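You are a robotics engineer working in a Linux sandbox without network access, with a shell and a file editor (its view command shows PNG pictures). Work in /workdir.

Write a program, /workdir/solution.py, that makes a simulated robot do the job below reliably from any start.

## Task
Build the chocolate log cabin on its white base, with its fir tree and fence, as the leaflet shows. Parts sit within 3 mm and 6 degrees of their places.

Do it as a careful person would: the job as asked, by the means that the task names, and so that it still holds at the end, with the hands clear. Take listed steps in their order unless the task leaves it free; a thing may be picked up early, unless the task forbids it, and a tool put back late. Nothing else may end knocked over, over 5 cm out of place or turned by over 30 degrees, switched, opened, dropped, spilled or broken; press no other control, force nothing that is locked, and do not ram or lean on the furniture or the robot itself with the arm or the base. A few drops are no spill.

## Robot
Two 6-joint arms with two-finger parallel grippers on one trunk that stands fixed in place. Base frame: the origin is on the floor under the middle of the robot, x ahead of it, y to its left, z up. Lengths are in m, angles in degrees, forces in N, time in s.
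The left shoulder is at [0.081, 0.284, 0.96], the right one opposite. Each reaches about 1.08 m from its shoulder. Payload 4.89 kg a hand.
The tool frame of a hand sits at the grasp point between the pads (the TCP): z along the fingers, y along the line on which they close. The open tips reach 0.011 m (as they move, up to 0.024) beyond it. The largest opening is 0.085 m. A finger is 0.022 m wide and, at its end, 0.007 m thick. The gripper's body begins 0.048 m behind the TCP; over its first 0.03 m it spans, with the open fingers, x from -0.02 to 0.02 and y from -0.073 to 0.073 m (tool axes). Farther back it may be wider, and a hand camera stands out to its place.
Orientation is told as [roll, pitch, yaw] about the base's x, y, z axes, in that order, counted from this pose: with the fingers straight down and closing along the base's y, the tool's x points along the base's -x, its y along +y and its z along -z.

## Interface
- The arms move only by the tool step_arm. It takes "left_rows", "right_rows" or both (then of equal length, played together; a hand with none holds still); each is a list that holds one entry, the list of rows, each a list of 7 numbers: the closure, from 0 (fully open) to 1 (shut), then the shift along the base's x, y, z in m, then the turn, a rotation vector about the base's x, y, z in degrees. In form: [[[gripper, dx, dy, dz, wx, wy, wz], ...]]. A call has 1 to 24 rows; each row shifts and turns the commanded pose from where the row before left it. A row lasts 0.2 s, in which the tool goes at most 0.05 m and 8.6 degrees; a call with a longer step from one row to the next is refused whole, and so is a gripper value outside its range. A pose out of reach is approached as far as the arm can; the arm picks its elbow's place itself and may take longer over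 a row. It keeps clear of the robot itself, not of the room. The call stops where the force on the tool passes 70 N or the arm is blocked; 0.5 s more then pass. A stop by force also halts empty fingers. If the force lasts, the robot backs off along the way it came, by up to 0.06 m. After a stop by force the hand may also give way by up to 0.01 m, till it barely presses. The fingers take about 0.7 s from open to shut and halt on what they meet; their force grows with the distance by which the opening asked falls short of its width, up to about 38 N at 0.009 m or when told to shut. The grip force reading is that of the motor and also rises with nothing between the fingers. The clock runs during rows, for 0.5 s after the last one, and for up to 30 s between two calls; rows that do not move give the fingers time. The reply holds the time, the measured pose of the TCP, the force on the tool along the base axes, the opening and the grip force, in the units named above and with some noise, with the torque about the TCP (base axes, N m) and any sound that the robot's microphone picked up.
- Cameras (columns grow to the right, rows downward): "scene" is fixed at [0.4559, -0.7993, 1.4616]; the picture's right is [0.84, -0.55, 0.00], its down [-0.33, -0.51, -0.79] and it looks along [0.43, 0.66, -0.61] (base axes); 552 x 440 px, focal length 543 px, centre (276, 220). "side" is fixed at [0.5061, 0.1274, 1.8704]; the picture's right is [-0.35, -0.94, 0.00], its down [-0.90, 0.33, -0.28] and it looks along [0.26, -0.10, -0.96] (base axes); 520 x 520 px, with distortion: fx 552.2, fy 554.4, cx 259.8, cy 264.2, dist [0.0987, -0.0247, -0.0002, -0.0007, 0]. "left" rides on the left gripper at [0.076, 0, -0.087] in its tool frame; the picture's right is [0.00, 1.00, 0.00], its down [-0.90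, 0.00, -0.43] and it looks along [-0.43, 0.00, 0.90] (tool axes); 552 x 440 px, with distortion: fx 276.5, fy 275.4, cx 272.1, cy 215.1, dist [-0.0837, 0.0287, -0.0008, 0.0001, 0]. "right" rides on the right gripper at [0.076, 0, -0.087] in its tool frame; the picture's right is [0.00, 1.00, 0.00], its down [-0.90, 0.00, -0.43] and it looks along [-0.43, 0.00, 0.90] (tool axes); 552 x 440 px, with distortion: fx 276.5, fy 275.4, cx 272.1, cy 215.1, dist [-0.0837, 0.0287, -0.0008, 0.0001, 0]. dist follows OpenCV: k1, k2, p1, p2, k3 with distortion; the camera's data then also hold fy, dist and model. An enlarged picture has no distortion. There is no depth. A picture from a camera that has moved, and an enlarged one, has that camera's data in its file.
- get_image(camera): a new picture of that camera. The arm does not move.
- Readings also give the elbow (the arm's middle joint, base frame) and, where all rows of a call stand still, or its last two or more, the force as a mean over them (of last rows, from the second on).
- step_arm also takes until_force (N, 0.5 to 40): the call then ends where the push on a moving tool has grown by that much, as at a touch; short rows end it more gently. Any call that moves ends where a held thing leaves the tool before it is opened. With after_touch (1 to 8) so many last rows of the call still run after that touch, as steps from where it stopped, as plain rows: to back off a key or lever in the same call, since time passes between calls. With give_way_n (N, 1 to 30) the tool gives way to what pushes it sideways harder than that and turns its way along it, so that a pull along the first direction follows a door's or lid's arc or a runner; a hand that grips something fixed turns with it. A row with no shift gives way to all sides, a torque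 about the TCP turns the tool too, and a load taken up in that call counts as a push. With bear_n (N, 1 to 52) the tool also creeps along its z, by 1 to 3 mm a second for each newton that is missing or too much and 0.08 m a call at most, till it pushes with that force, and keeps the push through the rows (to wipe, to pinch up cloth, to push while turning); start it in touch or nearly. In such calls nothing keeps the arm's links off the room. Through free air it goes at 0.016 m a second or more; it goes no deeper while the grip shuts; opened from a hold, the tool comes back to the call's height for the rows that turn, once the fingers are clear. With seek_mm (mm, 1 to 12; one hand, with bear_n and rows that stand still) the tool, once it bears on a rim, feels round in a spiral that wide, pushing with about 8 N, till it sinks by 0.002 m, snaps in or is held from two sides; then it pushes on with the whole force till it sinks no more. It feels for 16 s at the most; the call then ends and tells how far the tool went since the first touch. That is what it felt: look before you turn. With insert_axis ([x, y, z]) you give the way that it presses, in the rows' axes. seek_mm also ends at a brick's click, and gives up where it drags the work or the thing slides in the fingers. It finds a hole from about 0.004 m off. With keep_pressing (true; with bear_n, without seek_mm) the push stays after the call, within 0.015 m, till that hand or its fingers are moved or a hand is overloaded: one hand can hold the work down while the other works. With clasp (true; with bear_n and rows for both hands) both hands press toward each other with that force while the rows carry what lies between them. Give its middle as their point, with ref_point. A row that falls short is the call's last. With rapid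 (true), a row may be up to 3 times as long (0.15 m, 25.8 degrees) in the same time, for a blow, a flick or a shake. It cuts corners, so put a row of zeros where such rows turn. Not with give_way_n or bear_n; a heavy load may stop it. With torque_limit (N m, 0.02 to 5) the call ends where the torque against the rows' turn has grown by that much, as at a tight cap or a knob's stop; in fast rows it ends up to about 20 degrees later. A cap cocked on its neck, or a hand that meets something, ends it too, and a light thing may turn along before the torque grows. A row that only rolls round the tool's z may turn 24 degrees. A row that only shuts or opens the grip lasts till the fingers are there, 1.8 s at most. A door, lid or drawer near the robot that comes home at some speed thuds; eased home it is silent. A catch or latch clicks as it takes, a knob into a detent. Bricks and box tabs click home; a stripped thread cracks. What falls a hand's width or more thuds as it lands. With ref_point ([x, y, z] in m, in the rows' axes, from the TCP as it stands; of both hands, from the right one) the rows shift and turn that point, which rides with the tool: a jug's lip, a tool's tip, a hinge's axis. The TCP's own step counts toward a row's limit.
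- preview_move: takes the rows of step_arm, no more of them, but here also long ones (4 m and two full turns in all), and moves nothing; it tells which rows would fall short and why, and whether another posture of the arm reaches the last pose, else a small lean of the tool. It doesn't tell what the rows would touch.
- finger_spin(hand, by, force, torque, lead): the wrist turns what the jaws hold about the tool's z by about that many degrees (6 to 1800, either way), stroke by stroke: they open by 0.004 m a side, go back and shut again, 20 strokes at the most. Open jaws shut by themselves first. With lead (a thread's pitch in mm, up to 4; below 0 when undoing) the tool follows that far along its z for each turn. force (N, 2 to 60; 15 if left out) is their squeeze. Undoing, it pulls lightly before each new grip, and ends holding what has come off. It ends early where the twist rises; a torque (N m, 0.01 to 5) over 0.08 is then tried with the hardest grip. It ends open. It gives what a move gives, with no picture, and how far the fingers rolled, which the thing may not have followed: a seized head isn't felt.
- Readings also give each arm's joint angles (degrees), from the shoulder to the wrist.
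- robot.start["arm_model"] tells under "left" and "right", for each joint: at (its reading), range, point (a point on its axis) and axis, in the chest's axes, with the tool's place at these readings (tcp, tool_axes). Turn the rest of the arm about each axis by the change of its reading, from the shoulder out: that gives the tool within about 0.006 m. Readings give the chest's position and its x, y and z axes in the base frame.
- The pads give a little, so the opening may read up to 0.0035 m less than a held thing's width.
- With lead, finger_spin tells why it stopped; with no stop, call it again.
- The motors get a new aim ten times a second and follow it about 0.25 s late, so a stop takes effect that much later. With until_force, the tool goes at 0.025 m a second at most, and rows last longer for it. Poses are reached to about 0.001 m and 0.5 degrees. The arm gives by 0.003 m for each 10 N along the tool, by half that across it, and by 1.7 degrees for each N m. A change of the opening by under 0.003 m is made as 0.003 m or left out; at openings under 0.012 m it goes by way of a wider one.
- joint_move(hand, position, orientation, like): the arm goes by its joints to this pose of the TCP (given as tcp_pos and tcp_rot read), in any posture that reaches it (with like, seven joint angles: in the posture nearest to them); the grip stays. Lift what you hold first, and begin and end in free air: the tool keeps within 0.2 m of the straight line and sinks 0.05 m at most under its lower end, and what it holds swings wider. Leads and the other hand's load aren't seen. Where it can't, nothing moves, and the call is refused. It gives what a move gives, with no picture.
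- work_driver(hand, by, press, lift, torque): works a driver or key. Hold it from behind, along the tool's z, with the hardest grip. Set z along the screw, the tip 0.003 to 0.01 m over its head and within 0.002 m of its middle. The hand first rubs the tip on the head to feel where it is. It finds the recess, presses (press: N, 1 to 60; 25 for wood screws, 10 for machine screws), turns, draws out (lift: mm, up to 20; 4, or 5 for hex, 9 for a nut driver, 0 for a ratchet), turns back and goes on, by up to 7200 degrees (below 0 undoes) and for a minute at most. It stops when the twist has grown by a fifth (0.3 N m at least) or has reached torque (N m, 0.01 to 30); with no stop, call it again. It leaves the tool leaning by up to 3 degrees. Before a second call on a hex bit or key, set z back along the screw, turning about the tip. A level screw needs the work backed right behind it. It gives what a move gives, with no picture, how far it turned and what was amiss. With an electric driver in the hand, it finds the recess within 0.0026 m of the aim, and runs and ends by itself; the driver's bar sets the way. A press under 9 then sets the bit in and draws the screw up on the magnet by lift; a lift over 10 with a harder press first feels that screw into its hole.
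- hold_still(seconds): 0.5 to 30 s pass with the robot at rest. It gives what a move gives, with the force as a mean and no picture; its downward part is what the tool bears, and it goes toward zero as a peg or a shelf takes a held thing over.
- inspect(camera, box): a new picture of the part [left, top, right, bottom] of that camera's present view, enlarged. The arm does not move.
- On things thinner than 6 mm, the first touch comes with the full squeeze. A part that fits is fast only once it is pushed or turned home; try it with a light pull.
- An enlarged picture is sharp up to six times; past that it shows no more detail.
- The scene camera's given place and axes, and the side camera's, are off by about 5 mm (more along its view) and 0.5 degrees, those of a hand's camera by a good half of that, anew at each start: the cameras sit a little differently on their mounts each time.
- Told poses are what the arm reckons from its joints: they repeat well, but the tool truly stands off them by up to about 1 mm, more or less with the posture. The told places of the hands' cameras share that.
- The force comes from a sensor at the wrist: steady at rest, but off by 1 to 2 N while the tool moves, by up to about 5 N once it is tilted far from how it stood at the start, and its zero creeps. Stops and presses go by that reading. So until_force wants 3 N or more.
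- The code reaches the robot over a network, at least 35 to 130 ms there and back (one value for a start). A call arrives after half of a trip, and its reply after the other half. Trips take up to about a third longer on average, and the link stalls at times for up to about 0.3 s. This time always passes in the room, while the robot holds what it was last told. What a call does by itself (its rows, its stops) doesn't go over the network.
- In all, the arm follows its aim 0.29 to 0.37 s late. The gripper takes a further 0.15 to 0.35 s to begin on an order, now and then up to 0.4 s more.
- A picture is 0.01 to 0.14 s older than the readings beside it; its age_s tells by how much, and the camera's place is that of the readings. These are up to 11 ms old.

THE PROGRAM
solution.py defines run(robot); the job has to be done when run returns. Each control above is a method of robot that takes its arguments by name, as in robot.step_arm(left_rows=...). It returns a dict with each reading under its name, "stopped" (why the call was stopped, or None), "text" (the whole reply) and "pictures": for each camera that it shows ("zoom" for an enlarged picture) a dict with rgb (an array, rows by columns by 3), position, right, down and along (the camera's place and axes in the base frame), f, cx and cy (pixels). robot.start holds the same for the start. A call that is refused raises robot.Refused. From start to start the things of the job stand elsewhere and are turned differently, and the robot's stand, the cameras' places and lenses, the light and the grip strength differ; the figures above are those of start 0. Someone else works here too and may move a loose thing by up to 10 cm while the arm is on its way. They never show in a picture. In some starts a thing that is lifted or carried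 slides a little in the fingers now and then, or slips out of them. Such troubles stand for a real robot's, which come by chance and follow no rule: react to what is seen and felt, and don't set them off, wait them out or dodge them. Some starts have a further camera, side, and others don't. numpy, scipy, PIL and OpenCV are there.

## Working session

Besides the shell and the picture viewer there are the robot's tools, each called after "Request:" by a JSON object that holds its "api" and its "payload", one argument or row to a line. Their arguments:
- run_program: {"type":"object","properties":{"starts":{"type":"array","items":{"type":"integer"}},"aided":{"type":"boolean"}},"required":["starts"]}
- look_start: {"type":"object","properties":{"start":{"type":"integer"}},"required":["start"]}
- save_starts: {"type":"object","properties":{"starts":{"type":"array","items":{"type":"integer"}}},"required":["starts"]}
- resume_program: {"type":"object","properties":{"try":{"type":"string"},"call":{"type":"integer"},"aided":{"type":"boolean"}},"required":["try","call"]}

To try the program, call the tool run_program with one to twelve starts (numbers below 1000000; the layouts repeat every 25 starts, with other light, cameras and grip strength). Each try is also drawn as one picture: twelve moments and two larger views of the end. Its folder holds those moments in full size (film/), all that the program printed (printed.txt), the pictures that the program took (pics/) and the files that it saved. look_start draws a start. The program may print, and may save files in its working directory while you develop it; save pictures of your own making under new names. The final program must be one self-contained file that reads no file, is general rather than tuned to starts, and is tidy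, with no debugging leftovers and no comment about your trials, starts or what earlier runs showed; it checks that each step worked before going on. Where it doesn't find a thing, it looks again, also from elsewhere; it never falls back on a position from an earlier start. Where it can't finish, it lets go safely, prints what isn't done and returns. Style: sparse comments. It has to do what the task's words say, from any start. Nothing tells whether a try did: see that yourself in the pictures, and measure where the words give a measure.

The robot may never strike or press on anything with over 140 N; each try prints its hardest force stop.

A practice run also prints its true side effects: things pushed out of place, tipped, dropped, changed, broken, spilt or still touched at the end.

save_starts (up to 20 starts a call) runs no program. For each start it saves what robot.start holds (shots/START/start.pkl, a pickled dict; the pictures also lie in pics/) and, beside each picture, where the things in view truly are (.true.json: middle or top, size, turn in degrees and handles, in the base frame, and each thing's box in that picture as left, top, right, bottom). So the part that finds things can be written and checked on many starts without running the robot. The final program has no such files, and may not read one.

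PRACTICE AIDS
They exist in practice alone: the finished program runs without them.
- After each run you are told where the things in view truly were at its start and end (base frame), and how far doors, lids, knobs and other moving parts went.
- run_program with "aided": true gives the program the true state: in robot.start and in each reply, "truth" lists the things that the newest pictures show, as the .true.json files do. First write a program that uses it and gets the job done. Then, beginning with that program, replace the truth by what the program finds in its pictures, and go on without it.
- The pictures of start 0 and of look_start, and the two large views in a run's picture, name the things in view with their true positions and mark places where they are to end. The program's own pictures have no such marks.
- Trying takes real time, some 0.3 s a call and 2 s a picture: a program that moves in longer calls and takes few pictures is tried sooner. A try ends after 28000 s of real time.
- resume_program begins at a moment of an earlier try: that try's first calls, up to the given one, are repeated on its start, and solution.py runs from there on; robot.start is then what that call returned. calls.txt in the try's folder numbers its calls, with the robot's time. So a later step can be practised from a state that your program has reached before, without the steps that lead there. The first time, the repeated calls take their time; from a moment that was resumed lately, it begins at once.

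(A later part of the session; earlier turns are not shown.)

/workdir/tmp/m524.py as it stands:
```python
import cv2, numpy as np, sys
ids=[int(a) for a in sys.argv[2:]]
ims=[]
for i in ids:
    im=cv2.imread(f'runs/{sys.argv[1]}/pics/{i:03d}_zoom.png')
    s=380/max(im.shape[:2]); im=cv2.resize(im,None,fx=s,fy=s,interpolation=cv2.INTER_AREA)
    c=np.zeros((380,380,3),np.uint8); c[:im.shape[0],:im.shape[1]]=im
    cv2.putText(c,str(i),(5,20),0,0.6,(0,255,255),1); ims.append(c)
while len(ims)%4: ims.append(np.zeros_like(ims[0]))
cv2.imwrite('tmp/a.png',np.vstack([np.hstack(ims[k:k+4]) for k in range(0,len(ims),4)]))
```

View /workdir/tmp/a.png

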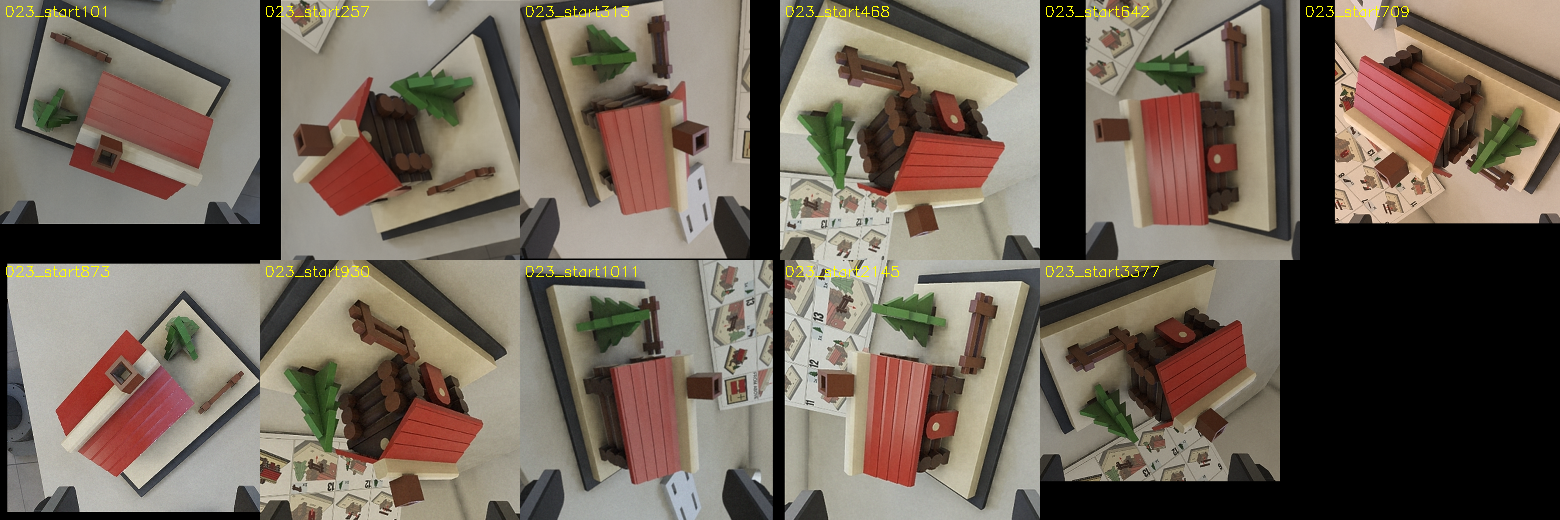

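```bash
cd /workdir && ls runs/023_start524/pics/*.png | xargs -n1 basename | tr '\n' ' '; sed -n 280,370p runs/023_start524/calls.txt | awk '{printf "%s:%s:%s ", $1,$2,substr($4,1,4)}'; cat runs/023_start524/pics/003_zoom.json; cat chk2.py
```

```text
000_left.png 000_right.png 000_scene.png 000_side.png 003_zoom.png 006_zoom.png 008_zoom.png 010_zoom.png 014_zoom.png 016_zoom.png 019_zoom.png 021_zoom.png 023_zoom.png 026_zoom.png 029_zoom.png 031_zoom.png 034_zoom.png 036_zoom.png 039_zoom.png 041_zoom.png 044_zoom.png 048_zoom.png 050_zoom.png 055_zoom.png 057_zoom.png 060_zoom.png 062_zoom.png 065_zoom.png 067_zoom.png 070_zoom.png 074_zoom.png 076_zoom.png 080_zoom.png 082_zoom.png 092_zoom.png 093_zoom.png 102_zoom.png 103_zoom.png 107_zoom.png 109_zoom.png 118_zoom.png 119_zoom.png 128_zoom.png 129_zoom.png 133_zoom.png 135_zoom.png 141_zoom.png 142_zoom.png 150_zoom.png 151_zoom.png 155_zoom.png 157_zoom.png 165_zoom.png 166_zoom.png 171_zoom.png 172_zoom.png 176_zoom.png 178_zoom.png 185_zoom.png 186_zoom.png 194_zoom.png 195_zoom.png 199_zoom.png 201_zoom.png 210_zoom.png 211_zoom.png 219_zoom.png 220_zoom.png 223_zoom.png 226_zoom.png 234_zoom.png 235_zoom.png 244_zoom.png 245_zoom.png 248_zoom.png 250_zoom.png 257_zoom.png 258_zoom.png 264_zoom.png 265_zoom.png 268_zoom.png 271_zoom.png 280_zoom.png 281_zoom.png 290_zoom.png 291_zoom.png 294_zoom.png 296_zoom.png 302_zoom.png 303_zoom.png 312_zoom.png 313_zoom.png 316_zoom.png 318_zoom.png 326_zoom.png 327_zoom.png 335_zoom.png 336_zoom.png 341_zoom.png 343_zoom.png 345_zoom.png 347_zoom.png 349_zoom.png 351_zoom.png 353_zoom.png 355_zoom.png 358_zoom.png 362_zoom.png 364_zoom.png 366_zoom.png 368_zoom.png 370_zoom.png 372_zoom.png 376_zoom.png 378_zoom.png 380_zoom.png 382_zoom.png 384_zoom.png 386_zoom.png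 388_zoom.png 391_zoom.png 394_zoom.png 396_zoom.png 398_zoom.png 400_zoom.png 402_zoom.png 404_zoom.png 406_zoom.png 409_zoom.png 412_zoom.png 414_zoom.png 416_zoom.png 418_zoom.png 420_zoom.png 422_zoom.png 424_zoom.png 426_zoom.png 430_zoom.png 432_zoom.png 434_zoom.png 436_zoom.png 438_zoom.png 440_zoom.png 442_zoom.png 444_zoom.png 447_zoom.png 450_zoom.png 452_zoom.png 454_zoom.png 456_zoom.png 458_zoom.png 460_zoom.png 462_zoom.png 465_zoom.png 468_zoom.png 470_zoom.png 472_zoom.png 474_zoom.png 476_zoom.png 478_zoom.png 480_zoom.png 483_zoom.png 485_zoom.png 487_zoom.png 490_zoom.png 492_zoom.png 494_zoom.png 496_zoom.png 498_zoom.png 501_zoom.png 503_zoom.png 505_zoom.png 507_zoom.png 509_zoom.png 512_zoom.png 514_zoom.png 516_zoom.png 519_zoom.png 521_zoom.png 523_zoom.png 525_zoom.png 527_zoom.png 529_zoom.png 531_zoom.png 534_zoom.png 537_zoom.png 539_zoom.png 541_zoom.png 543_zoom.png 545_zoom.png 547_zoom.png 549_zoom.png 551_zoom.png 554_zoom.png 556_zoom.png 558_zoom.png 561_zoom.png 563_zoom.png 565_zoom.png 567_zoom.png 569_zoom.png 572_zoom.png 574_zoom.png 576_zoom.png 578_zoom.png 580_zoom.png 582_zoom.png 584_zoom.png 587_zoom.png 590_zoom.png 592_zoom.png 594_zoom.png 596_zoom.png 598_zoom.png 600_zoom.png 602_zoom.png 604_zoom.png 607_zoom.png 609_zoom.png 611_zoom.png 614_zoom.png 616_zoom.png 280:441.8:insp 281:445.3:step 282:445.4:insp 283:446.5:step 284:447.5:step 285:450.0:step 286:451.1:step 287:452.7:step 288:457.2:step 289:457.3:insp 290:457.5:insp 291:459.6:step 292:460.5:step 293:461.5:step 294:462.5:step 295:464.3:step 296:465.6:step 297:467.4:step 298:467.5:insp 299:467.6:insp 300:469.4:step 301:473.1:step 302:475.1:step 303:475.2:insp 304:477.8:step 305:478.1:insp 306:482.2:step 307:482.4:insp 308:486.4:step 309:486.5:insp 310:489.1:step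 311:489.2:insp 312:495.5:step 313:495.6:insp 314:497.5:step 315:497.6:insp 316:499.4:step 317:499.5:insp 318:501.3:step 319:501.4:insp 320:503.8:step 321:505.4:step 322:507.1:step 323:507.3:insp 324:509.0:step 325:509.1:insp 326:511.1:step 327:511.2:insp 328:513.4:step 329:513.5:insp 330:515.3:step 331:515.4:insp 332:517.6:step 333:517.7:insp 334:523.3:step 335:528.3:step 336:528.4:insp 337:531.0:step 338:531.1:insp 339:535.1:step 340:535.3:insp 341:539.5:step 342:539.6:insp 343:542.2:step 344:542.4:insp 345:547.5:step 346:547.6:insp 347:552.1:step 348:552.2:insp 349:557.0:step 350:557.1:insp 351:559.0:step 352:560.3:step 353:560.4:insp 354:563.0:step 355:563.2:insp 356:567.2:step 357:567.3:insp 358:571.5:step 359:571.6:insp 360:574.2:step 361:574.3:insp 362:578.5:step 363:578.6:insp 364:583.0:step 365:583.2:insp 366:588.1:step 367:588.2:insp 368:590.0:step 369:591.1:step 370:591.2:insp {"position": [0.6249, 0.3938, 1.1351], "right": [0.0043, 0.9651, 0.262], "down": [0.9027, -0.1164, 0.4141], "along": [0.4301, 0.2347, -0.8717], "f": 407.7, "cx": 319.9, "cy": 339.2, "age_s": 0.084}from dev.util import *
import dev.util,json
dev.util.trace=lambda *a:None
ims=[]
for r in sys.argv[1:]:
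    r,b=r.split(':'); bx,by,ba=map(float,b.split(','))
    V=[View(dict(json.load(open(f[:-3]+'json')),rgb=cv2.imread(f)[...,::-1])) for f in sorted(glob.glob(f'runs/{r}/pics/*zoom.png'),key=lambda f:int(f.split('/')[-1].split('_')[0]))[-5:]]
    for v in V:
        cam=frame(Rotation.from_matrix(np.column_stack([[0,1,0],[-.9,0,-.43],[-.43,0,.9]])).as_matrix(),[.076,0,-.087]); v.blockers=[(gripper_shape(85)[1],v.pose@inv(cam))]
    S=Scene(); best=None
    B=at(bx,by,740,ba)
    S.put_fixture(BASE,B); S.built={s:Thing(STEPS[s][0],S.place(s)) for s in range(18)}; sc=[]
    for v in V:
        f=best_fit([v],BASE,scattered(S.base.pose,5),(5,5,5,.4,.4,.5),6*MM,others=S.things(S.base)); v.pose=S.base.pose@inv(f.pose)@v.pose; sc.append(f.score)
    out=[f'base {min(sc):.2f}']
    for s in (13,15,16,17):
        p=S.built[s]; f=Fit(V,p.kind,p.pose,(3,3,3,5,5,5),5*MM,S.things(p)); d,a=p.kind.miss(f.pose,p.pose)
        out.append(f'{p.kind.name[:5]} {d/MM:.1f}mm {a:.1f}d ({f.score:.2f})')
    print(r,' | '.join(out),flush=True)
    pts=np.vstack([Thing(STEPS[s][0],S.place(s)).bounds(.01) for s in (13,14,15,16,17)])
    v=max(V,key=lambda v:sum(v.shows(apply(S.place(s),STEPS[s][0].dark_points),[Thing(ROOF,S.place(13))]).mean() for s in (15,16,17))+lean(v.pose)/60)
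    q=v.project(pts); c=(q.min(0)+q.max(0))/2; h=np.ptp(q,axis=0).max()/2
    im=cv2.warpAffine(bgr(v),np.array([[130/h,0,130-c[0]*130/h],[0,130/h,130-c[1]*130/h]]),(260,260),flags=cv2.INTER_CUBIC); cv2.putText(im,r,(4,16),0,.5,(0,255,255),1); ims.append(im)
mont(ims,'tmp/a.png',min(6,len(ims)),1)
```

```bash
cd /workdir && python tmp/m524.py 023_start524 335 336 341 343 345 347 349 351 353 355 358 362 364 366 368 370 372 376 378 391
```

```text
(no output)
```

View /workdir/tmp/a.png

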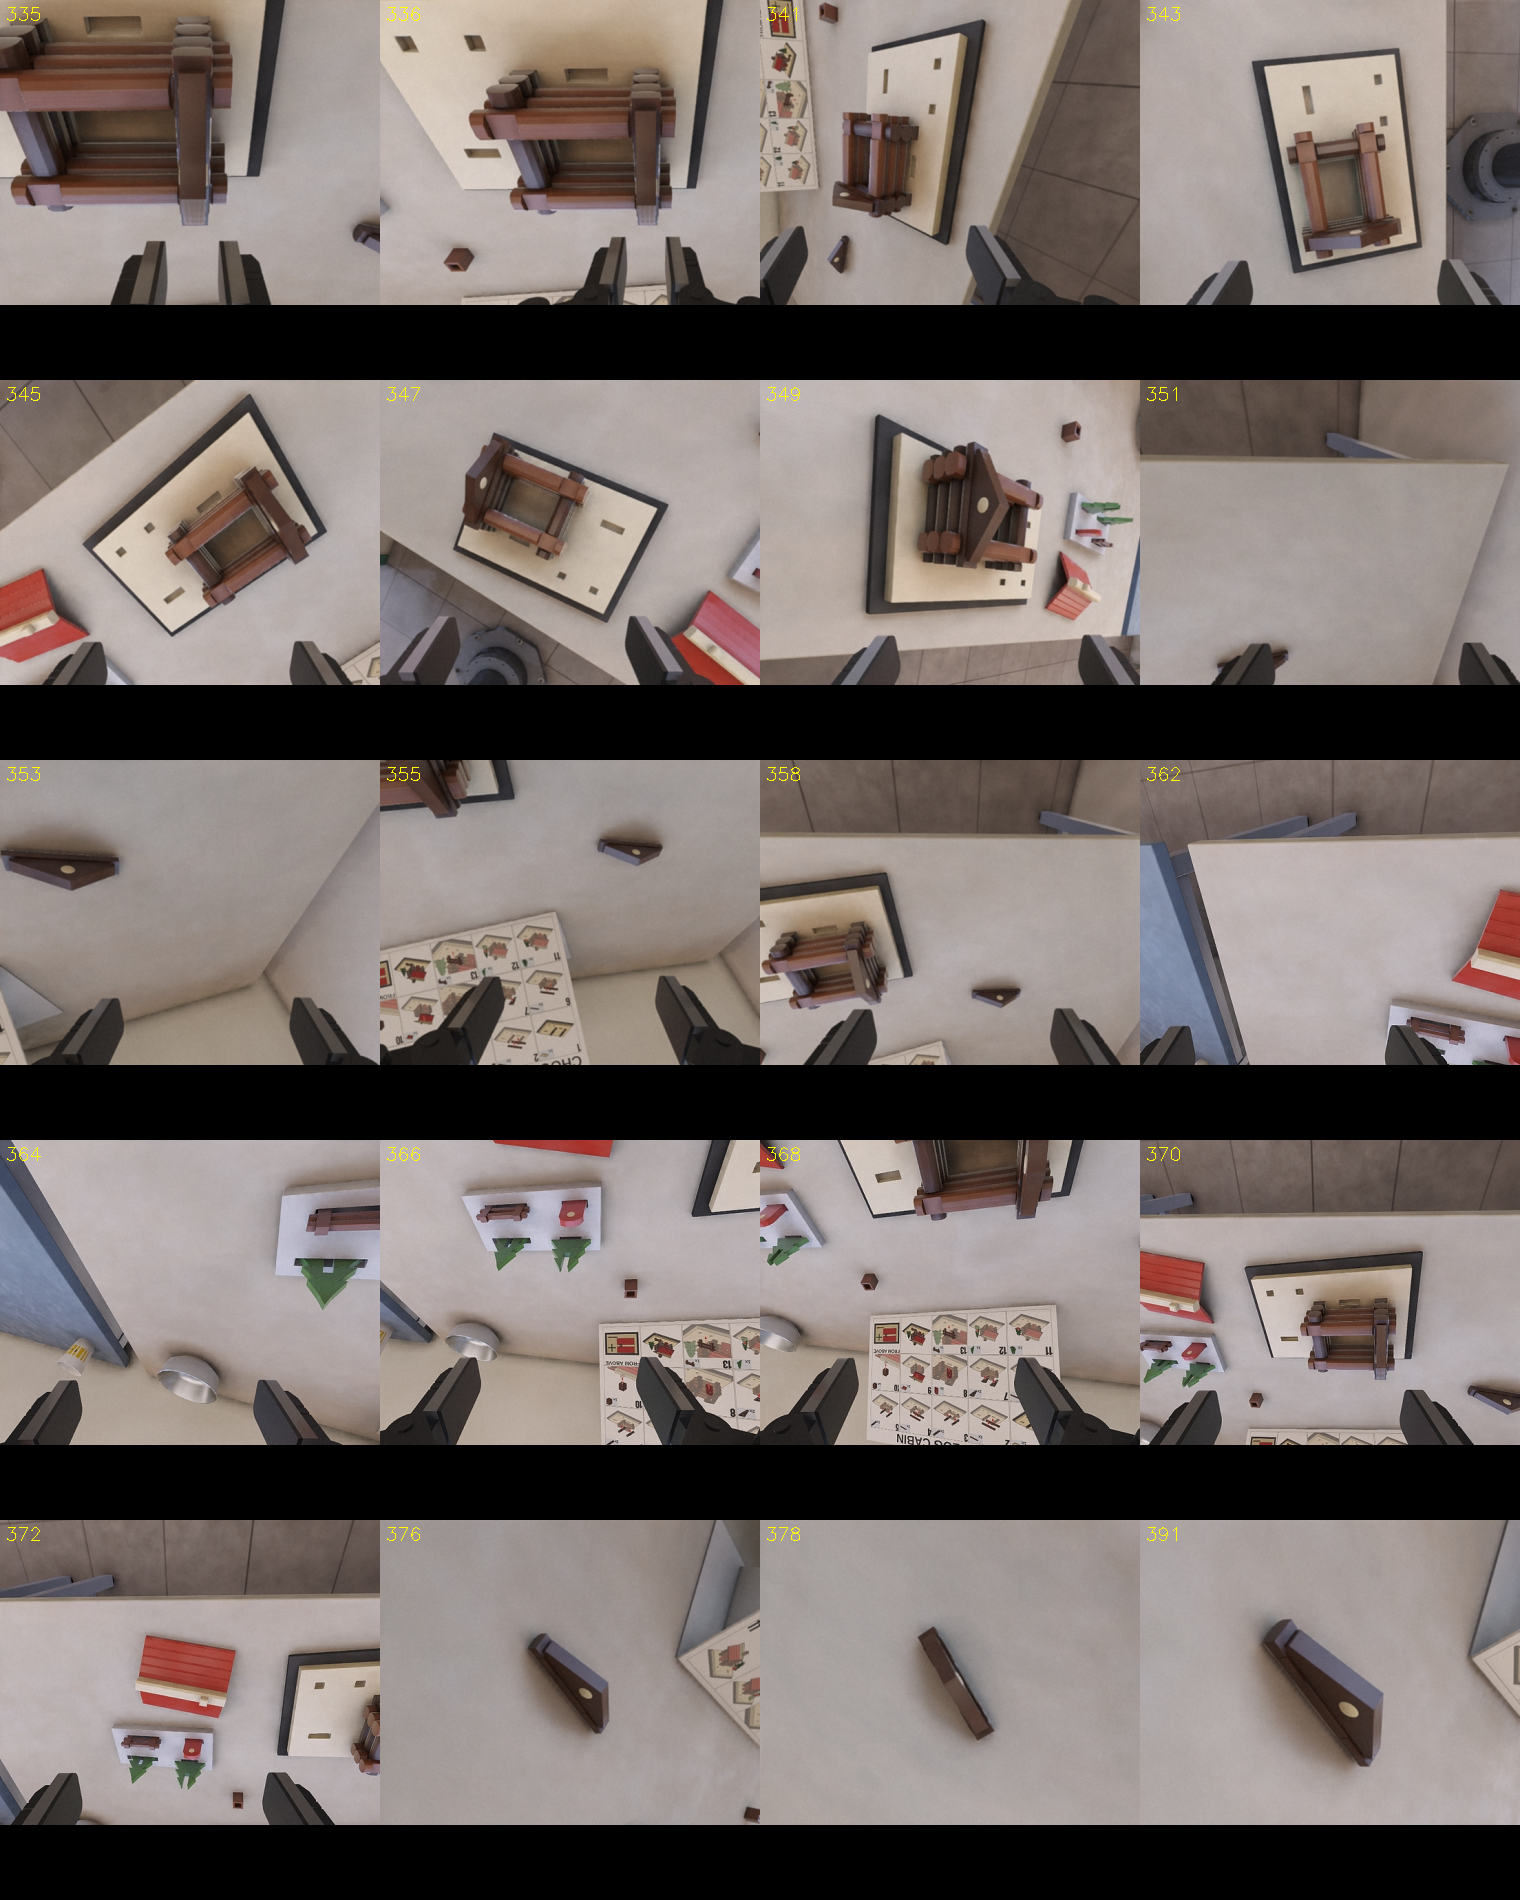

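```bash
cd /workdir && python tmp/m524.py 023_start524 376 378 380 382 384 386 388 391 394 396 398 400 402 404 406 409; cat dev/hooks.py; cat build.sh; cat tr.sh; cat ev.sh
```

```text
import pickle, time, traceback
np.set_printoptions(precision=2,suppress=True,linewidth=200)
_LOG=[]; _PICS=[]; _ST={'n':0,'clock':0,'b':None}
def trace(*a):
    _LOG.append(f"[{_ST['n']} {_ST['clock']:.0f}s p{len(_PICS)-1}] "+' '.join(str(np.round(x,2)) if isinstance(x,(float,np.floating,np.ndarray)) else str(x) for x in a))
class _Spy:
    def __init__(s,r): s.r=r; s.start=r.start; s.Refused=r.Refused
    def __getattr__(s,name):
        def call(**k):
            _ST['n']+=1; rep=getattr(s.r,name)(**k); _ST['clock']=rep.get('clock',_ST['clock'])
            if rep.get('stopped') and (not 'until_force' in k or 'held' in rep['stopped']): trace('STOPPED',rep['stopped'])
            for line in rep['text'].split('\n'):
                if 'sound' in line or 'thud' in line or 'short' in line: trace('TEXT',line[:200])
            if name=='inspect': _ST['pic']=rep['pictures']['zoom']; _ST['truth']=rep.get('truth')
            return rep
        return call
_picture=Arm.picture
def _name(k): return getattr(k,'name',None) or {BASE:'base',RACK:'rack',LEAFLET:'leaflet'}[k]
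def _pic(self,points,**k):
    v=_picture(self,points,**k); S=_ST['b'].scene
    _PICS.append(dict(_ST['pic'],rgb=cv2.imencode('.jpg',v.rgb,[1,97,cv2.IMWRITE_JPEG_SAMPLING_FACTOR,0x111111])[1],n=_ST['n'],cam=self.name,tool=self.pose,opening=self.opening,mount=self.mount,truth=_ST['truth'],table=S.table,
        load=self.load and (self.load.kind.name,self.load.pose),things=[(_name(t.kind),t.pose,t in S.built.values()) for t in S.things()]))
    return v
Arm.picture=_pic
_init=Builder.__init__
def _i(self,robot): _ST['b']=self; _init(self,robot)
Builder.__init__=_i
_run=run
def run(robot):
    t=time.time()
    try: _run(_Spy(robot))
    except Exception: trace(traceback.format_exc()); print(traceback.format_exc()[-600:])
    trace('END real',round(time.time()-t),'cpu',round(time.process_time()),'peak MB',__import__('resource').getrusage(0).ru_maxrss//1024)
    open('trace.txt','w').write('\n'.join(_LOG)+'\n'); pickle.dump(_PICS,open('pics.pkl','wb'))
#!/bin/bash
# build.sh [dev files...]
cd /workdir; cat src/*.py "$@" > solution.py
#!/bin/bash
# tr.sh RUN from to  (call numbers)
awk -v a=$2 -v b=$3 '{n=substr($1,2)+0} /^\[[0-9]+ [0-9]+s/ {on=(n>=a&&n<=b)} on' runs/$1/trace.txt | sed -E 's/  +/ /g; s/\[ /[/g; s/ \]/]/g' | cut -c1-150
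#!/bin/bash
for r in "$@"; do echo == $r; grep -E "SETBACK|SLIP|NOT ARR|SEARCH|LEAD|DRAG|DRAW|LIFT|LAY|HANDOVER|gone|Error|DROP" runs/$r/trace.txt | sed -E 's/  +/ /g; s/\[ /[/g; s/ \]/]/g' | cut -c1-130 | head -${N:-14}; done
```

View /workdir/tmp/a.png

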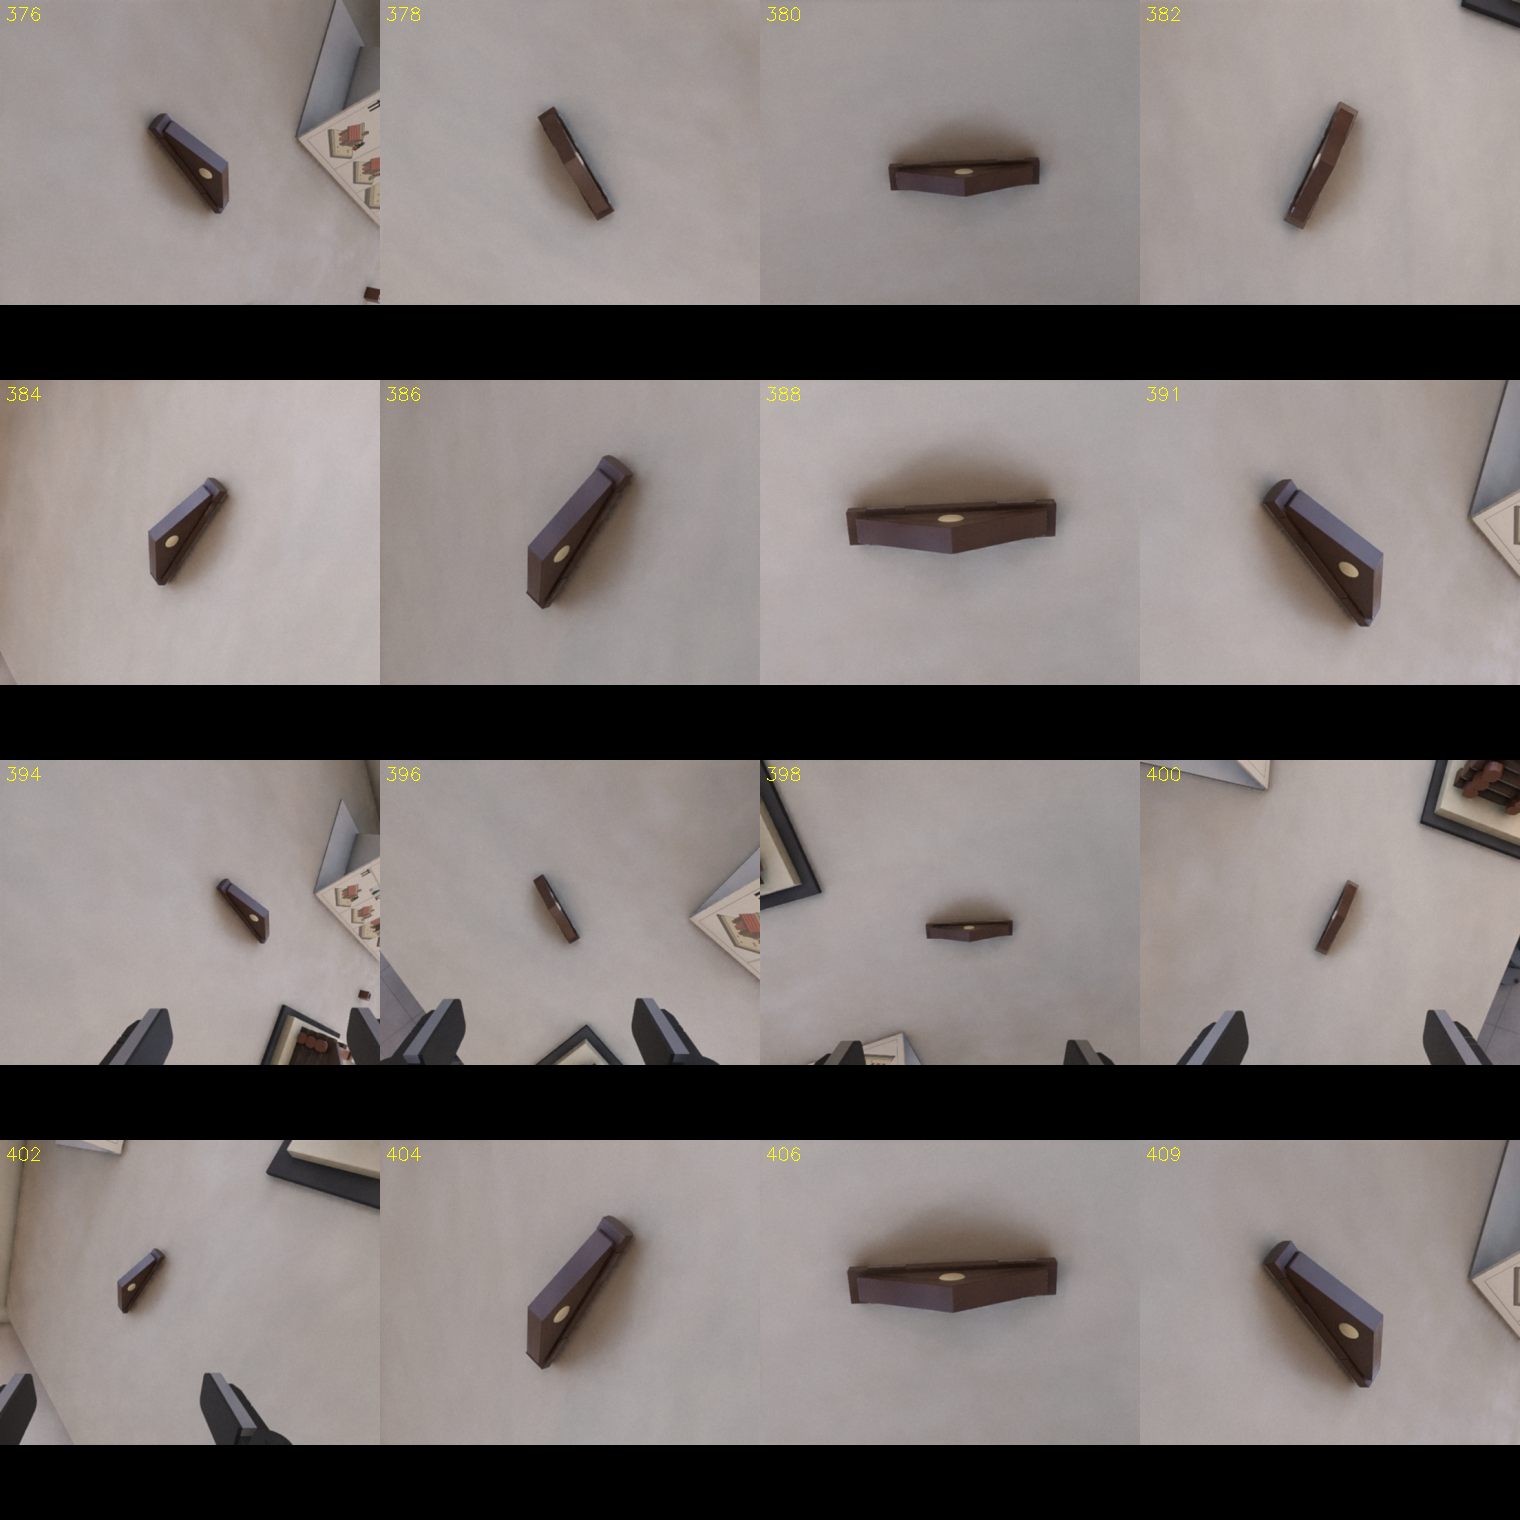

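```bash
cd /workdir && cat src/c_vision.py; sed -n 80,140p dev/util.py
```

```text
# ---------------------------------------------------------------- pictures

LYING, SEATED, TUMBLED = (6, 6, 0.7, 0.3, 0.3, 6), (2, 2, 1.5, 2, 2, 2), (6, 6, 6, 10, 10, 10)
ONE_VIEW = 1.5, 1.5, 1, 0.3, 0.3, 0.5


class View:
    """A picture without distortion and the pose of the camera that took it."""

    def __init__(self, picture, mount=np.eye(4), blockers=()):
        self.rgb = np.asarray(picture["rgb"], np.uint8)
        self.smooth = cv2.GaussianBlur(self.rgb.astype(np.float32), (0, 0), 0.8)
        self.told = camera_pose(picture)
        self.pose = self.told @ mount
        self.focal = np.array([picture["f"], picture.get("fy", picture["f"])])
        self.centre = np.array([picture["cx"], picture["cy"]]) - 0.5
        self.size = np.array(self.rgb.shape[1::-1])
        self.blockers = list(blockers)

    @property
    def eye(self):
        return self.pose[:3, 3]

    def project(self, points):
        q = apply(inv(self.pose), points)
        return q[..., :2] / np.maximum(q[..., 2:], 1e-3) * self.focal + self.centre

    def on_level(self, pixels, z):
        xy = (np.asarray(pixels, float) - self.centre) / self.focal
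        rays = np.concatenate([xy, np.ones_like(xy[..., :1])], -1) @ self.pose[:3, :3].T
        return self.eye + rays * (z - self.eye[2]) / np.minimum(rays[..., 2:], -1e-3)

    def shows(self, points, others=(), margin=3):
        pixels = self.project(points)
        seen = ((pixels > margin) & (pixels < self.size - 1 - margin)).all(1)
        for grow, things in ((0.8 * MM, self.blockers), (-0.3 * MM, others)):
            for shape, T in things:
                if seen.any():
                    back = inv(T)
                    seen[seen] = ~shape.hides(apply(back, self.eye), apply(back, points[seen]), grow)
        return seen

    def colours(self, pixels):
        flat = pixels.reshape(len(pixels), -1, 2).astype(np.float32)
        found = cv2.remap(self.smooth, flat[..., 0], flat[..., 1], cv2.INTER_LINEAR,
                          borderMode=cv2.BORDER_REPLICATE)
        return found.reshape(*pixels.shape[:-1], 3)

    def silhouette(self, shape, T):
        mask = np.zeros(self.rgb.shape[:2], np.uint8)
        for solid in shape.solids:
            pixels = np.clip(self.project(apply(T, solid)), -4000, 4000)
            cv2.fillConvexPoly(mask, cv2.convexHull((pixels * 8).round().astype(np.int32)), 1, shift=3)
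        return mask

    def scale(self, point):
        return self.focal[0] / max(apply(inv(self.pose), point)[2], 0.05)

    def free(self, others=()):
        """The pixels that neither the hand nor one of the other things covers."""
        covered = np.zeros(self.rgb.shape[:2], np.uint8)
        for shape, T in [*self.blockers, *others]:
            covered |= self.silhouette(shape, T)
        return cv2.dilate(covered, np.ones((7, 7))) == 0

    def relative(self):
        """The colours as shares of those of the ground nearby."""
        small = cv2.medianBlur(cv2.resize(self.rgb, None, fx=0.25, fy=0.25, interpolation=cv2.INTER_AREA), 5)
        n = int(0.14 * self.scale(self.on_level(self.size / 2, TABLE + 0.05)) / 4) | 1
        ground = cv2.morphologyEx(small, cv2.MORPH_CLOSE, np.ones((n, n)))
        return (self.smooth + 1) / (cv2.resize(ground, tuple(self.size)) + np.float32(1))

    def gloom(self):
        """Below 0 for the table's own colour, up to 1 in deep shadow, mostly more for chocolate of any colour."""
        least, most = self.relative.min(2), self.relative.max(2)
        return (0.62 - least + 0.5 * (1 - least / most)) / 0.25

    def darkness(self, tinted=False):
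        """From 0 to 1; with `tinted`, shadows and what is neither reddish nor greenish count for less."""
        if not tinted:
            return np.clip(self.gloom, 0, 1)
        red, green, _ = np.moveaxis(self.relative, 2, 0)
        return np.clip(self.gloom / 1.7, 0, 1) * np.clip(0.4 + 6 * abs(red - green) / (red + green), 0, 1)


def camera_pose(picture):
    axes = np.column_stack([picture[k] for k in ("right", "down", "along")])
    return frame(Rotation.from_matrix(axes).as_matrix(), picture["position"])


class Edges:
    """The steps of colour found in a view across the visible edges of a shape."""

    def __init__(self, view, shape, T, reach, others=()):
        self.view = view
        seen = ~shape.hides(apply(inv(T), view.eye), shape.points)
        seen[seen] = view.shows(apply(T, shape.points[seen]), others)
        points, along = shape.points[seen], shape.along[seen]
        pixels = view.project(apply(T, points))
        scale = view.focal[0] / apply(inv(view.pose) @ T, points)[:, 2]
        tangent = view.project(apply(T, points + MM * along)) - pixels
        keep = np.linalg.norm(tangent, axis=1) > 0.2 * MM * scale
        self.points, self.pixels, self.scale = points[keep], pixels[keep], scale[keep]
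        self.count = len(self.points)
        if not self.count:
            return
        tangent = unit(tangent[keep])
        self.normal = tangent[:, ::-1] * [1, -1]
        n = int(np.clip(reach * np.median(self.scale), 3, 70)) + 2
        offsets = np.arange(-n, n + 1)
        line = self.pixels[:, None] + offsets[:, None] * self.normal[:, None]
        profile = np.mean([view.colours(line + k * tangent[:, None]) for k in (-1.5, 0, 1.5)], axis=0)
        slope = np.linalg.norm(profile[:, 2:] - profile[:, :-2], axis=2)
        before, peak, after = slope[:, :-2], slope[:, 1:-1], slope[:, 2:]
        wide = cv2.blur(slope, (9, 1))[:, 1:-1]
        strength = np.where((peak > before) & (peak >= after), np.maximum(peak - 0.7 * wide - 1.0, 0), 0)
        place = offsets[2:-2] + 0.5 * (after - before) / np.maximum(2 * peak - before - after, 1e-3)
        best = np.argsort(-strength, axis=1)[:, :5]
        self.place = np.take_along_axis(place, best, 1)
        strength = np.take_along_axis(strength, best, 1)
        self.strength = strength / (strength + 8)

    def match(self, T, blur):
        """Per sample: the way to its edge in pixels, the trust in that, and the tolerance used."""
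        moved = ((self.view.project(apply(T, self.points)) - self.pixels) * self.normal).sum(1)
        miss = self.place - moved[:, None]
        sigma = np.maximum(blur * self.scale, 0.7)
        like = self.strength * np.exp(-0.5 * np.minimum((miss / sigma[:, None]) ** 2, 60))
        share = like ** 2 / ((like ** 2).sum(1, keepdims=True) + 1e-12)
        return (share * miss).sum(1), like.max(1), sigma

    def jacobian(self, T):
        to_camera = inv(self.view.pose) @ T
        q = apply(to_camera, self.points)
        n = self.normal * self.view.focal / q[:, 2:]
        g = np.column_stack([n, -(n * q[:, :2]).sum(1) / q[:, 2]]) @ to_camera[:3, :3]
        return np.hstack([g, np.cross(self.points, g)])


class Fit:
    """The pose near a guess at which the edges of a shape lie on those of the views.

    `slack` holds the expected errors of the guess (3 in mm, 3 in degrees), in level axes or those of `about`.
    """

    def __init__(self, views, shape, guess, slack, reach=4 * MM, others=(), start=None, about=None):
        seen_from = inv(shift(*guess[:3, 3]) if about is None else about) @ guess
        R, p = seen_from[:3, :3], seen_from[:3, 3]
        root = np.block([[R, np.cross(p, R.T).T], [0 * R, R]]) / (np.array(slack) * UNITS)[:, None]
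        prior = root.T @ root
        self.pose = guess if start is None else start
        self.score, self.count, self.info = 0.0, 0, prior
        while True:
            found = [e for e in (Edges(v, shape, self.pose, reach, others) for v in views) if e.count]
            if not found:
                return
            for blur in reach * np.array([0.5, 0.5, 0.35, 0.25, 0.18]):
                info, pull = prior.copy(), -prior @ twist(inv(guess) @ self.pose)
                for edges in found:
                    miss, trust, sigma = edges.match(self.pose, blur)
                    J = edges.jacobian(self.pose)
                    weighted = J.T * (0.3 * trust / sigma ** 2)
                    info += weighted @ J
                    pull += weighted @ miss
                self.pose = self.pose @ motion(np.linalg.solve(info, pull))
            if reach < 0.7 * MM:
                break
            reach /= 2
        trust = np.concatenate([e.match(self.pose, 0.25 * MM)[1] for e in found])
        self.score, self.count, self.info = trust.mean(), len(trust), info


def best_fit(views, shape, guesses, *limits, **options):
    fits = (Fit(views, shape, T, *limits, **options) for T in guesses)
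    return max(fits, key=lambda fit: fit.score * fit.count ** 0.3)


def edge_match(view, shape, T, way):
    """How well the view bears out those edges of a shape that tell its place along a way (in its own axes)."""
    edges = Edges(view, shape, T, 2 * MM)
    if not edges.count:
        return 0.0
    weights = (edges.jacobian(T)[:, :3] @ way / edges.scale) ** 2
    return edges.match(T, 0.5 * MM)[1] @ weights / (weights.sum() + 0.3)


def by_its_peg(views, T):
    """The roof's pose, turned so that its peg is at the end where the views show it."""
    poses = [Fit([view], ROOF, T, ONE_VIEW, 2.4 * MM).pose for view in views]
    return T @ max((turn("z", 0), turn("z", 180)),
                   key=lambda S: sum(edge_match(view, ROOF_PEG, P @ S, (1, 0, 0)) for view, P in zip(views, poses)))


def scattered(T, step):
    return [T @ at(x, y) for x in (0, -step, step) for y in (0, -step, step)]


class Darkness:
    """A grid over the table that tells how dark each spot looks in the views."""

    def __init__(self, views, area, table, known=(), tinted=False, cell=3 * MM):
        self.low, self.cell = np.r_[area[0], table], cell
        self.size = tuple(np.ceil(np.subtract(area[1], area[0]) / cell).astype(int))
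        self.sources = [(v, np.dstack([v.darkness(tinted), np.ones_like(v.gloom)]) * v.free(known)[..., None])
                        for v in views]
        self.layers = {}

    def tally(self, k):
        """For each spot of a layer, the sum of its darkness over the views and the number of views that show it."""
        total = np.zeros((*self.size, 2), np.float32)
        for view, source in self.sources:
            P = (inv(view.pose) @ shift(*self.low + [0, 0, k * self.cell]))[:3]
            K = np.vstack([np.column_stack([np.diag(view.focal), view.centre]), UP])
            H = K @ np.column_stack([P[:, 1] * self.cell, P[:, 0] * self.cell, P[:, 3]])
            total += cv2.warpPerspective(source, H, total.shape[1::-1], flags=cv2.WARP_INVERSE_MAP | 1)
        return total[..., 0], total[..., 1]

    def layer(self, k):
        if k not in self.layers:
            dark, shown = self.tally(k)
            self.layers[k] = dark / np.maximum(shown, 0.5)
        return self.layers[k]

    def blobs(self, z):
        """Numbers the dark patches at a height, each with its surroundings; 0 is bare."""
        dark = ndimage.binary_opening(self.layer(round((z - self.low[2]) / self.cell)) > 0.55, np.ones((2, 2)))
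        away, nearest = ndimage.distance_transform_edt(~dark, return_indices=True)
        return np.where(away * self.cell < 0.012, ndimage.label(dark)[0][tuple(nearest)], 0)

    def mean(self, points, cells):
        """The mean darkness of the points, shifted over the table to each of the cells."""
        levels = np.round((points[:, 2] - self.low[2]) / self.cell).astype(int)
        steps = np.round(points / self.cell).astype(int) @ [self.size[1], 1, 0]
        return np.mean([self.layer(k).take(cells + step, mode="clip") for k, step in zip(levels, steps)], axis=0)

    def matches(self, dark, light, regions, step, count=1, period=360):
        """For each region, the shifts and turns on the table that best put `dark` and `light` points on such spots."""
        cells = np.flatnonzero(regions)
        yaws = np.arange(0, period, step)
        turns = [turn("z", yaw) @ shift(*-dark[0, :2]) for yaw in yaws]
        inside = np.array([self.mean(apply(T, dark), cells) for T in turns])
        scores = inside - 0.6 * np.array([self.mean(apply(T, light), cells) for T in turns])
        for region in range(1, regions.max() + 1):
            here = np.flatnonzero(regions.flat[cells] == region)
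            left = scores[:, here]
            for _ in range(count):
                n, k = np.unravel_index(left.argmax(), left.shape)
                if inside[n, here[k]] > 0.6 and left[n, k] > 0.3:
                    yield shift(*self.low[:2] + np.multiply(divmod(cells[here[k]], self.size[1]), self.cell)) @ turns[n]
                left[abs(wrap(yaws - yaws[n], period)) < 35] = -1

    def evidence(self, solids, height=0.17):
        """For each spot above the table: 1 if it is dark for no known reason, below 0 if it is light or taken."""
        dark, shown = np.moveaxis([self.tally(k) for k in range(round(height / self.cell))], 0, -1)
        field = 0.4 + 0.6 * shown / np.maximum(shown, 3) - 2.6 * (shown - dark) / len(self.sources)
        cells = np.argwhere(field > -0.5)
        for shape, T in solids:
            local = apply(inv(T), self.low + cells * self.cell)
            taken = ((local > shape.low) & (local < shape.high)).all(1)
            taken[taken] = shape.distance(local[taken]) < 0
            field[tuple(cells[taken].T)] = -2
        return field

    @staticmethod
    def clumps(field, count):
        """The cells of the largest clumps of evidence."""
        labels = ndimage.label(ndimage.uniform_filter(field, 2) > 0.62, np.ones((3, 3, 3)))[0]
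        sizes = np.bincount(labels.ravel())[1:]
        return [np.argwhere(labels == n + 1) for n in np.argsort(-sizes)[:count] if sizes[n] >= 10]

    def tumbled(self, field, seeds, points, count):
        """Poses near the seeds, turned any way, in which the points lie on the evidence and cover much of it."""
        rng, sides = np.random.default_rng(0), 1 / np.ptp(points, axis=0)
        sights = unit(np.array([view.eye for view, _ in self.sources]) - self.low - seeds.mean(0) * self.cell)

        def score(R, p):
            cells = R @ ((points - points.mean(0)) / self.cell).T + p[..., None]
            support = ndimage.map_coordinates(field, cells.transpose(1, 0, 2), order=1, cval=-2).mean(1)
            cover = (abs(sights @ R) @ unit(sides)).mean(1)
            return support + 0.6 * (cover - 1)

        R, p = Rotation.random(12000, 0).as_matrix(), rng.choice(seeds, 12000).astype(float)
        scores = score(R, p)
        for keep, step in (600, 1), (250, 0.5), (count, 0.2):
            R, p, scores = (column[np.argsort(-scores)[:keep]] for column in (R, p, scores))
            for _ in range(40):
                Q = Rotation.from_rotvec(rng.normal(0, 0.15 * step, p.shape)).as_matrix() @ R
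                q = p + rng.normal(0, step, p.shape)
                tried = score(Q, q)
                better = tried > scores
                R[better], p[better], scores[better] = Q[better], q[better], tried[better]
        return [frame(R[n], self.low + p[n] * self.cell) @ shift(*-points.mean(0))
                for n in np.argsort(-scores) if scores[n] > max(0.1, scores.max() - 0.15)]


def surroundings(corners):
    """Points on the ground just around something."""
    ways = np.array([turn("z", yaw)[:3, 0] for yaw in range(10, 360, 20)])
    points = corners[(ways @ corners.T).argmax(1)] + 7 * MM * ways
    points[:, 2] = corners[:, 2].min()
    return np.vstack([share * points + (1 - share) * np.roll(points, 1, axis=0) for share in (0.25, 0.75)])


def contrast(view, shape, T, others=()):
    """How dark the view is inside the shape's outline, and how much of that darkness goes on outside it."""
    inside, scale = view.silhouette(shape, T), view.scale(T[:3, 3])
    inner = np.r_[view.gloom[(inside > 0) & view.free()], 0]
    away, around = cv2.distanceTransform(1 - inside, cv2.DIST_L2, 3) / scale / MM, view.free(others)
    alike = np.clip(2.5 * view.gloom / max(np.median(inner), 1.5) - 0.7, 0, 1) * around
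    worst = cv2.blur(alike * (abs(away - 8) < 2), (round(16 * MM * scale),) * 2).max()
    return np.clip(inner, 0, 1).mean(), np.r_[alike[(abs(away - 4) < 2) & around], 0].mean() + worst


    r=least_squares(res,np.zeros(12)); x=r.x
    if verbose: print('mount',x[:6],'base',x[6:],'sd',np.sqrt(np.diag(np.linalg.inv(r.jac.T@r.jac)))); print(res(x,True))
    return motion(x[:6]*SIX),B@motion(x[6:]*SIX)
def toolof(p,h):
    q,R=p['left' if h=='left' else 'right_pose']; return frame(R,q)
def other(h): return 'left' if h=='right' else 'right'
KINDS={k.name:k for k,_ in leaflet_steps()}; KINDS.update(base=BASE,rack=RACK,leaflet=LEAFLET)
def loadrun(d):
    out=[]
    for p in pickle.load(open(glob.glob(f'/workdir/runs/{d}/pics.pkl')[0],'rb')):
        p['rgb']=cv2.imdecode(p['rgb'],1); v=View(p,p['mount'],[(gripper_shape(round(p['opening']))[1],p['tool'])]); v.p=p; out.append(v)
    return out
def scene_at(v):
    S=Scene(); S.table=v.p['table']
    for n,T,b in v.p['things']:
        if n not in KINDS: continue
        t=Thing(KINDS[n],T)
        if isinstance(t.kind,Kind):
            if b: B=[T for n,T,b in v.p['things'] if n=='base'][0]; S.built[min(range(18),key=lambda i:gap(B@STEPS[i][1],T)[0]+(STEPS[i][0] is not t.kind))]=t
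            else: S.loose.append(t)
        else: S.fixtures[t.kind]=t
    return S
def bgr(v): return v.rgb[...,::-1].copy()
```

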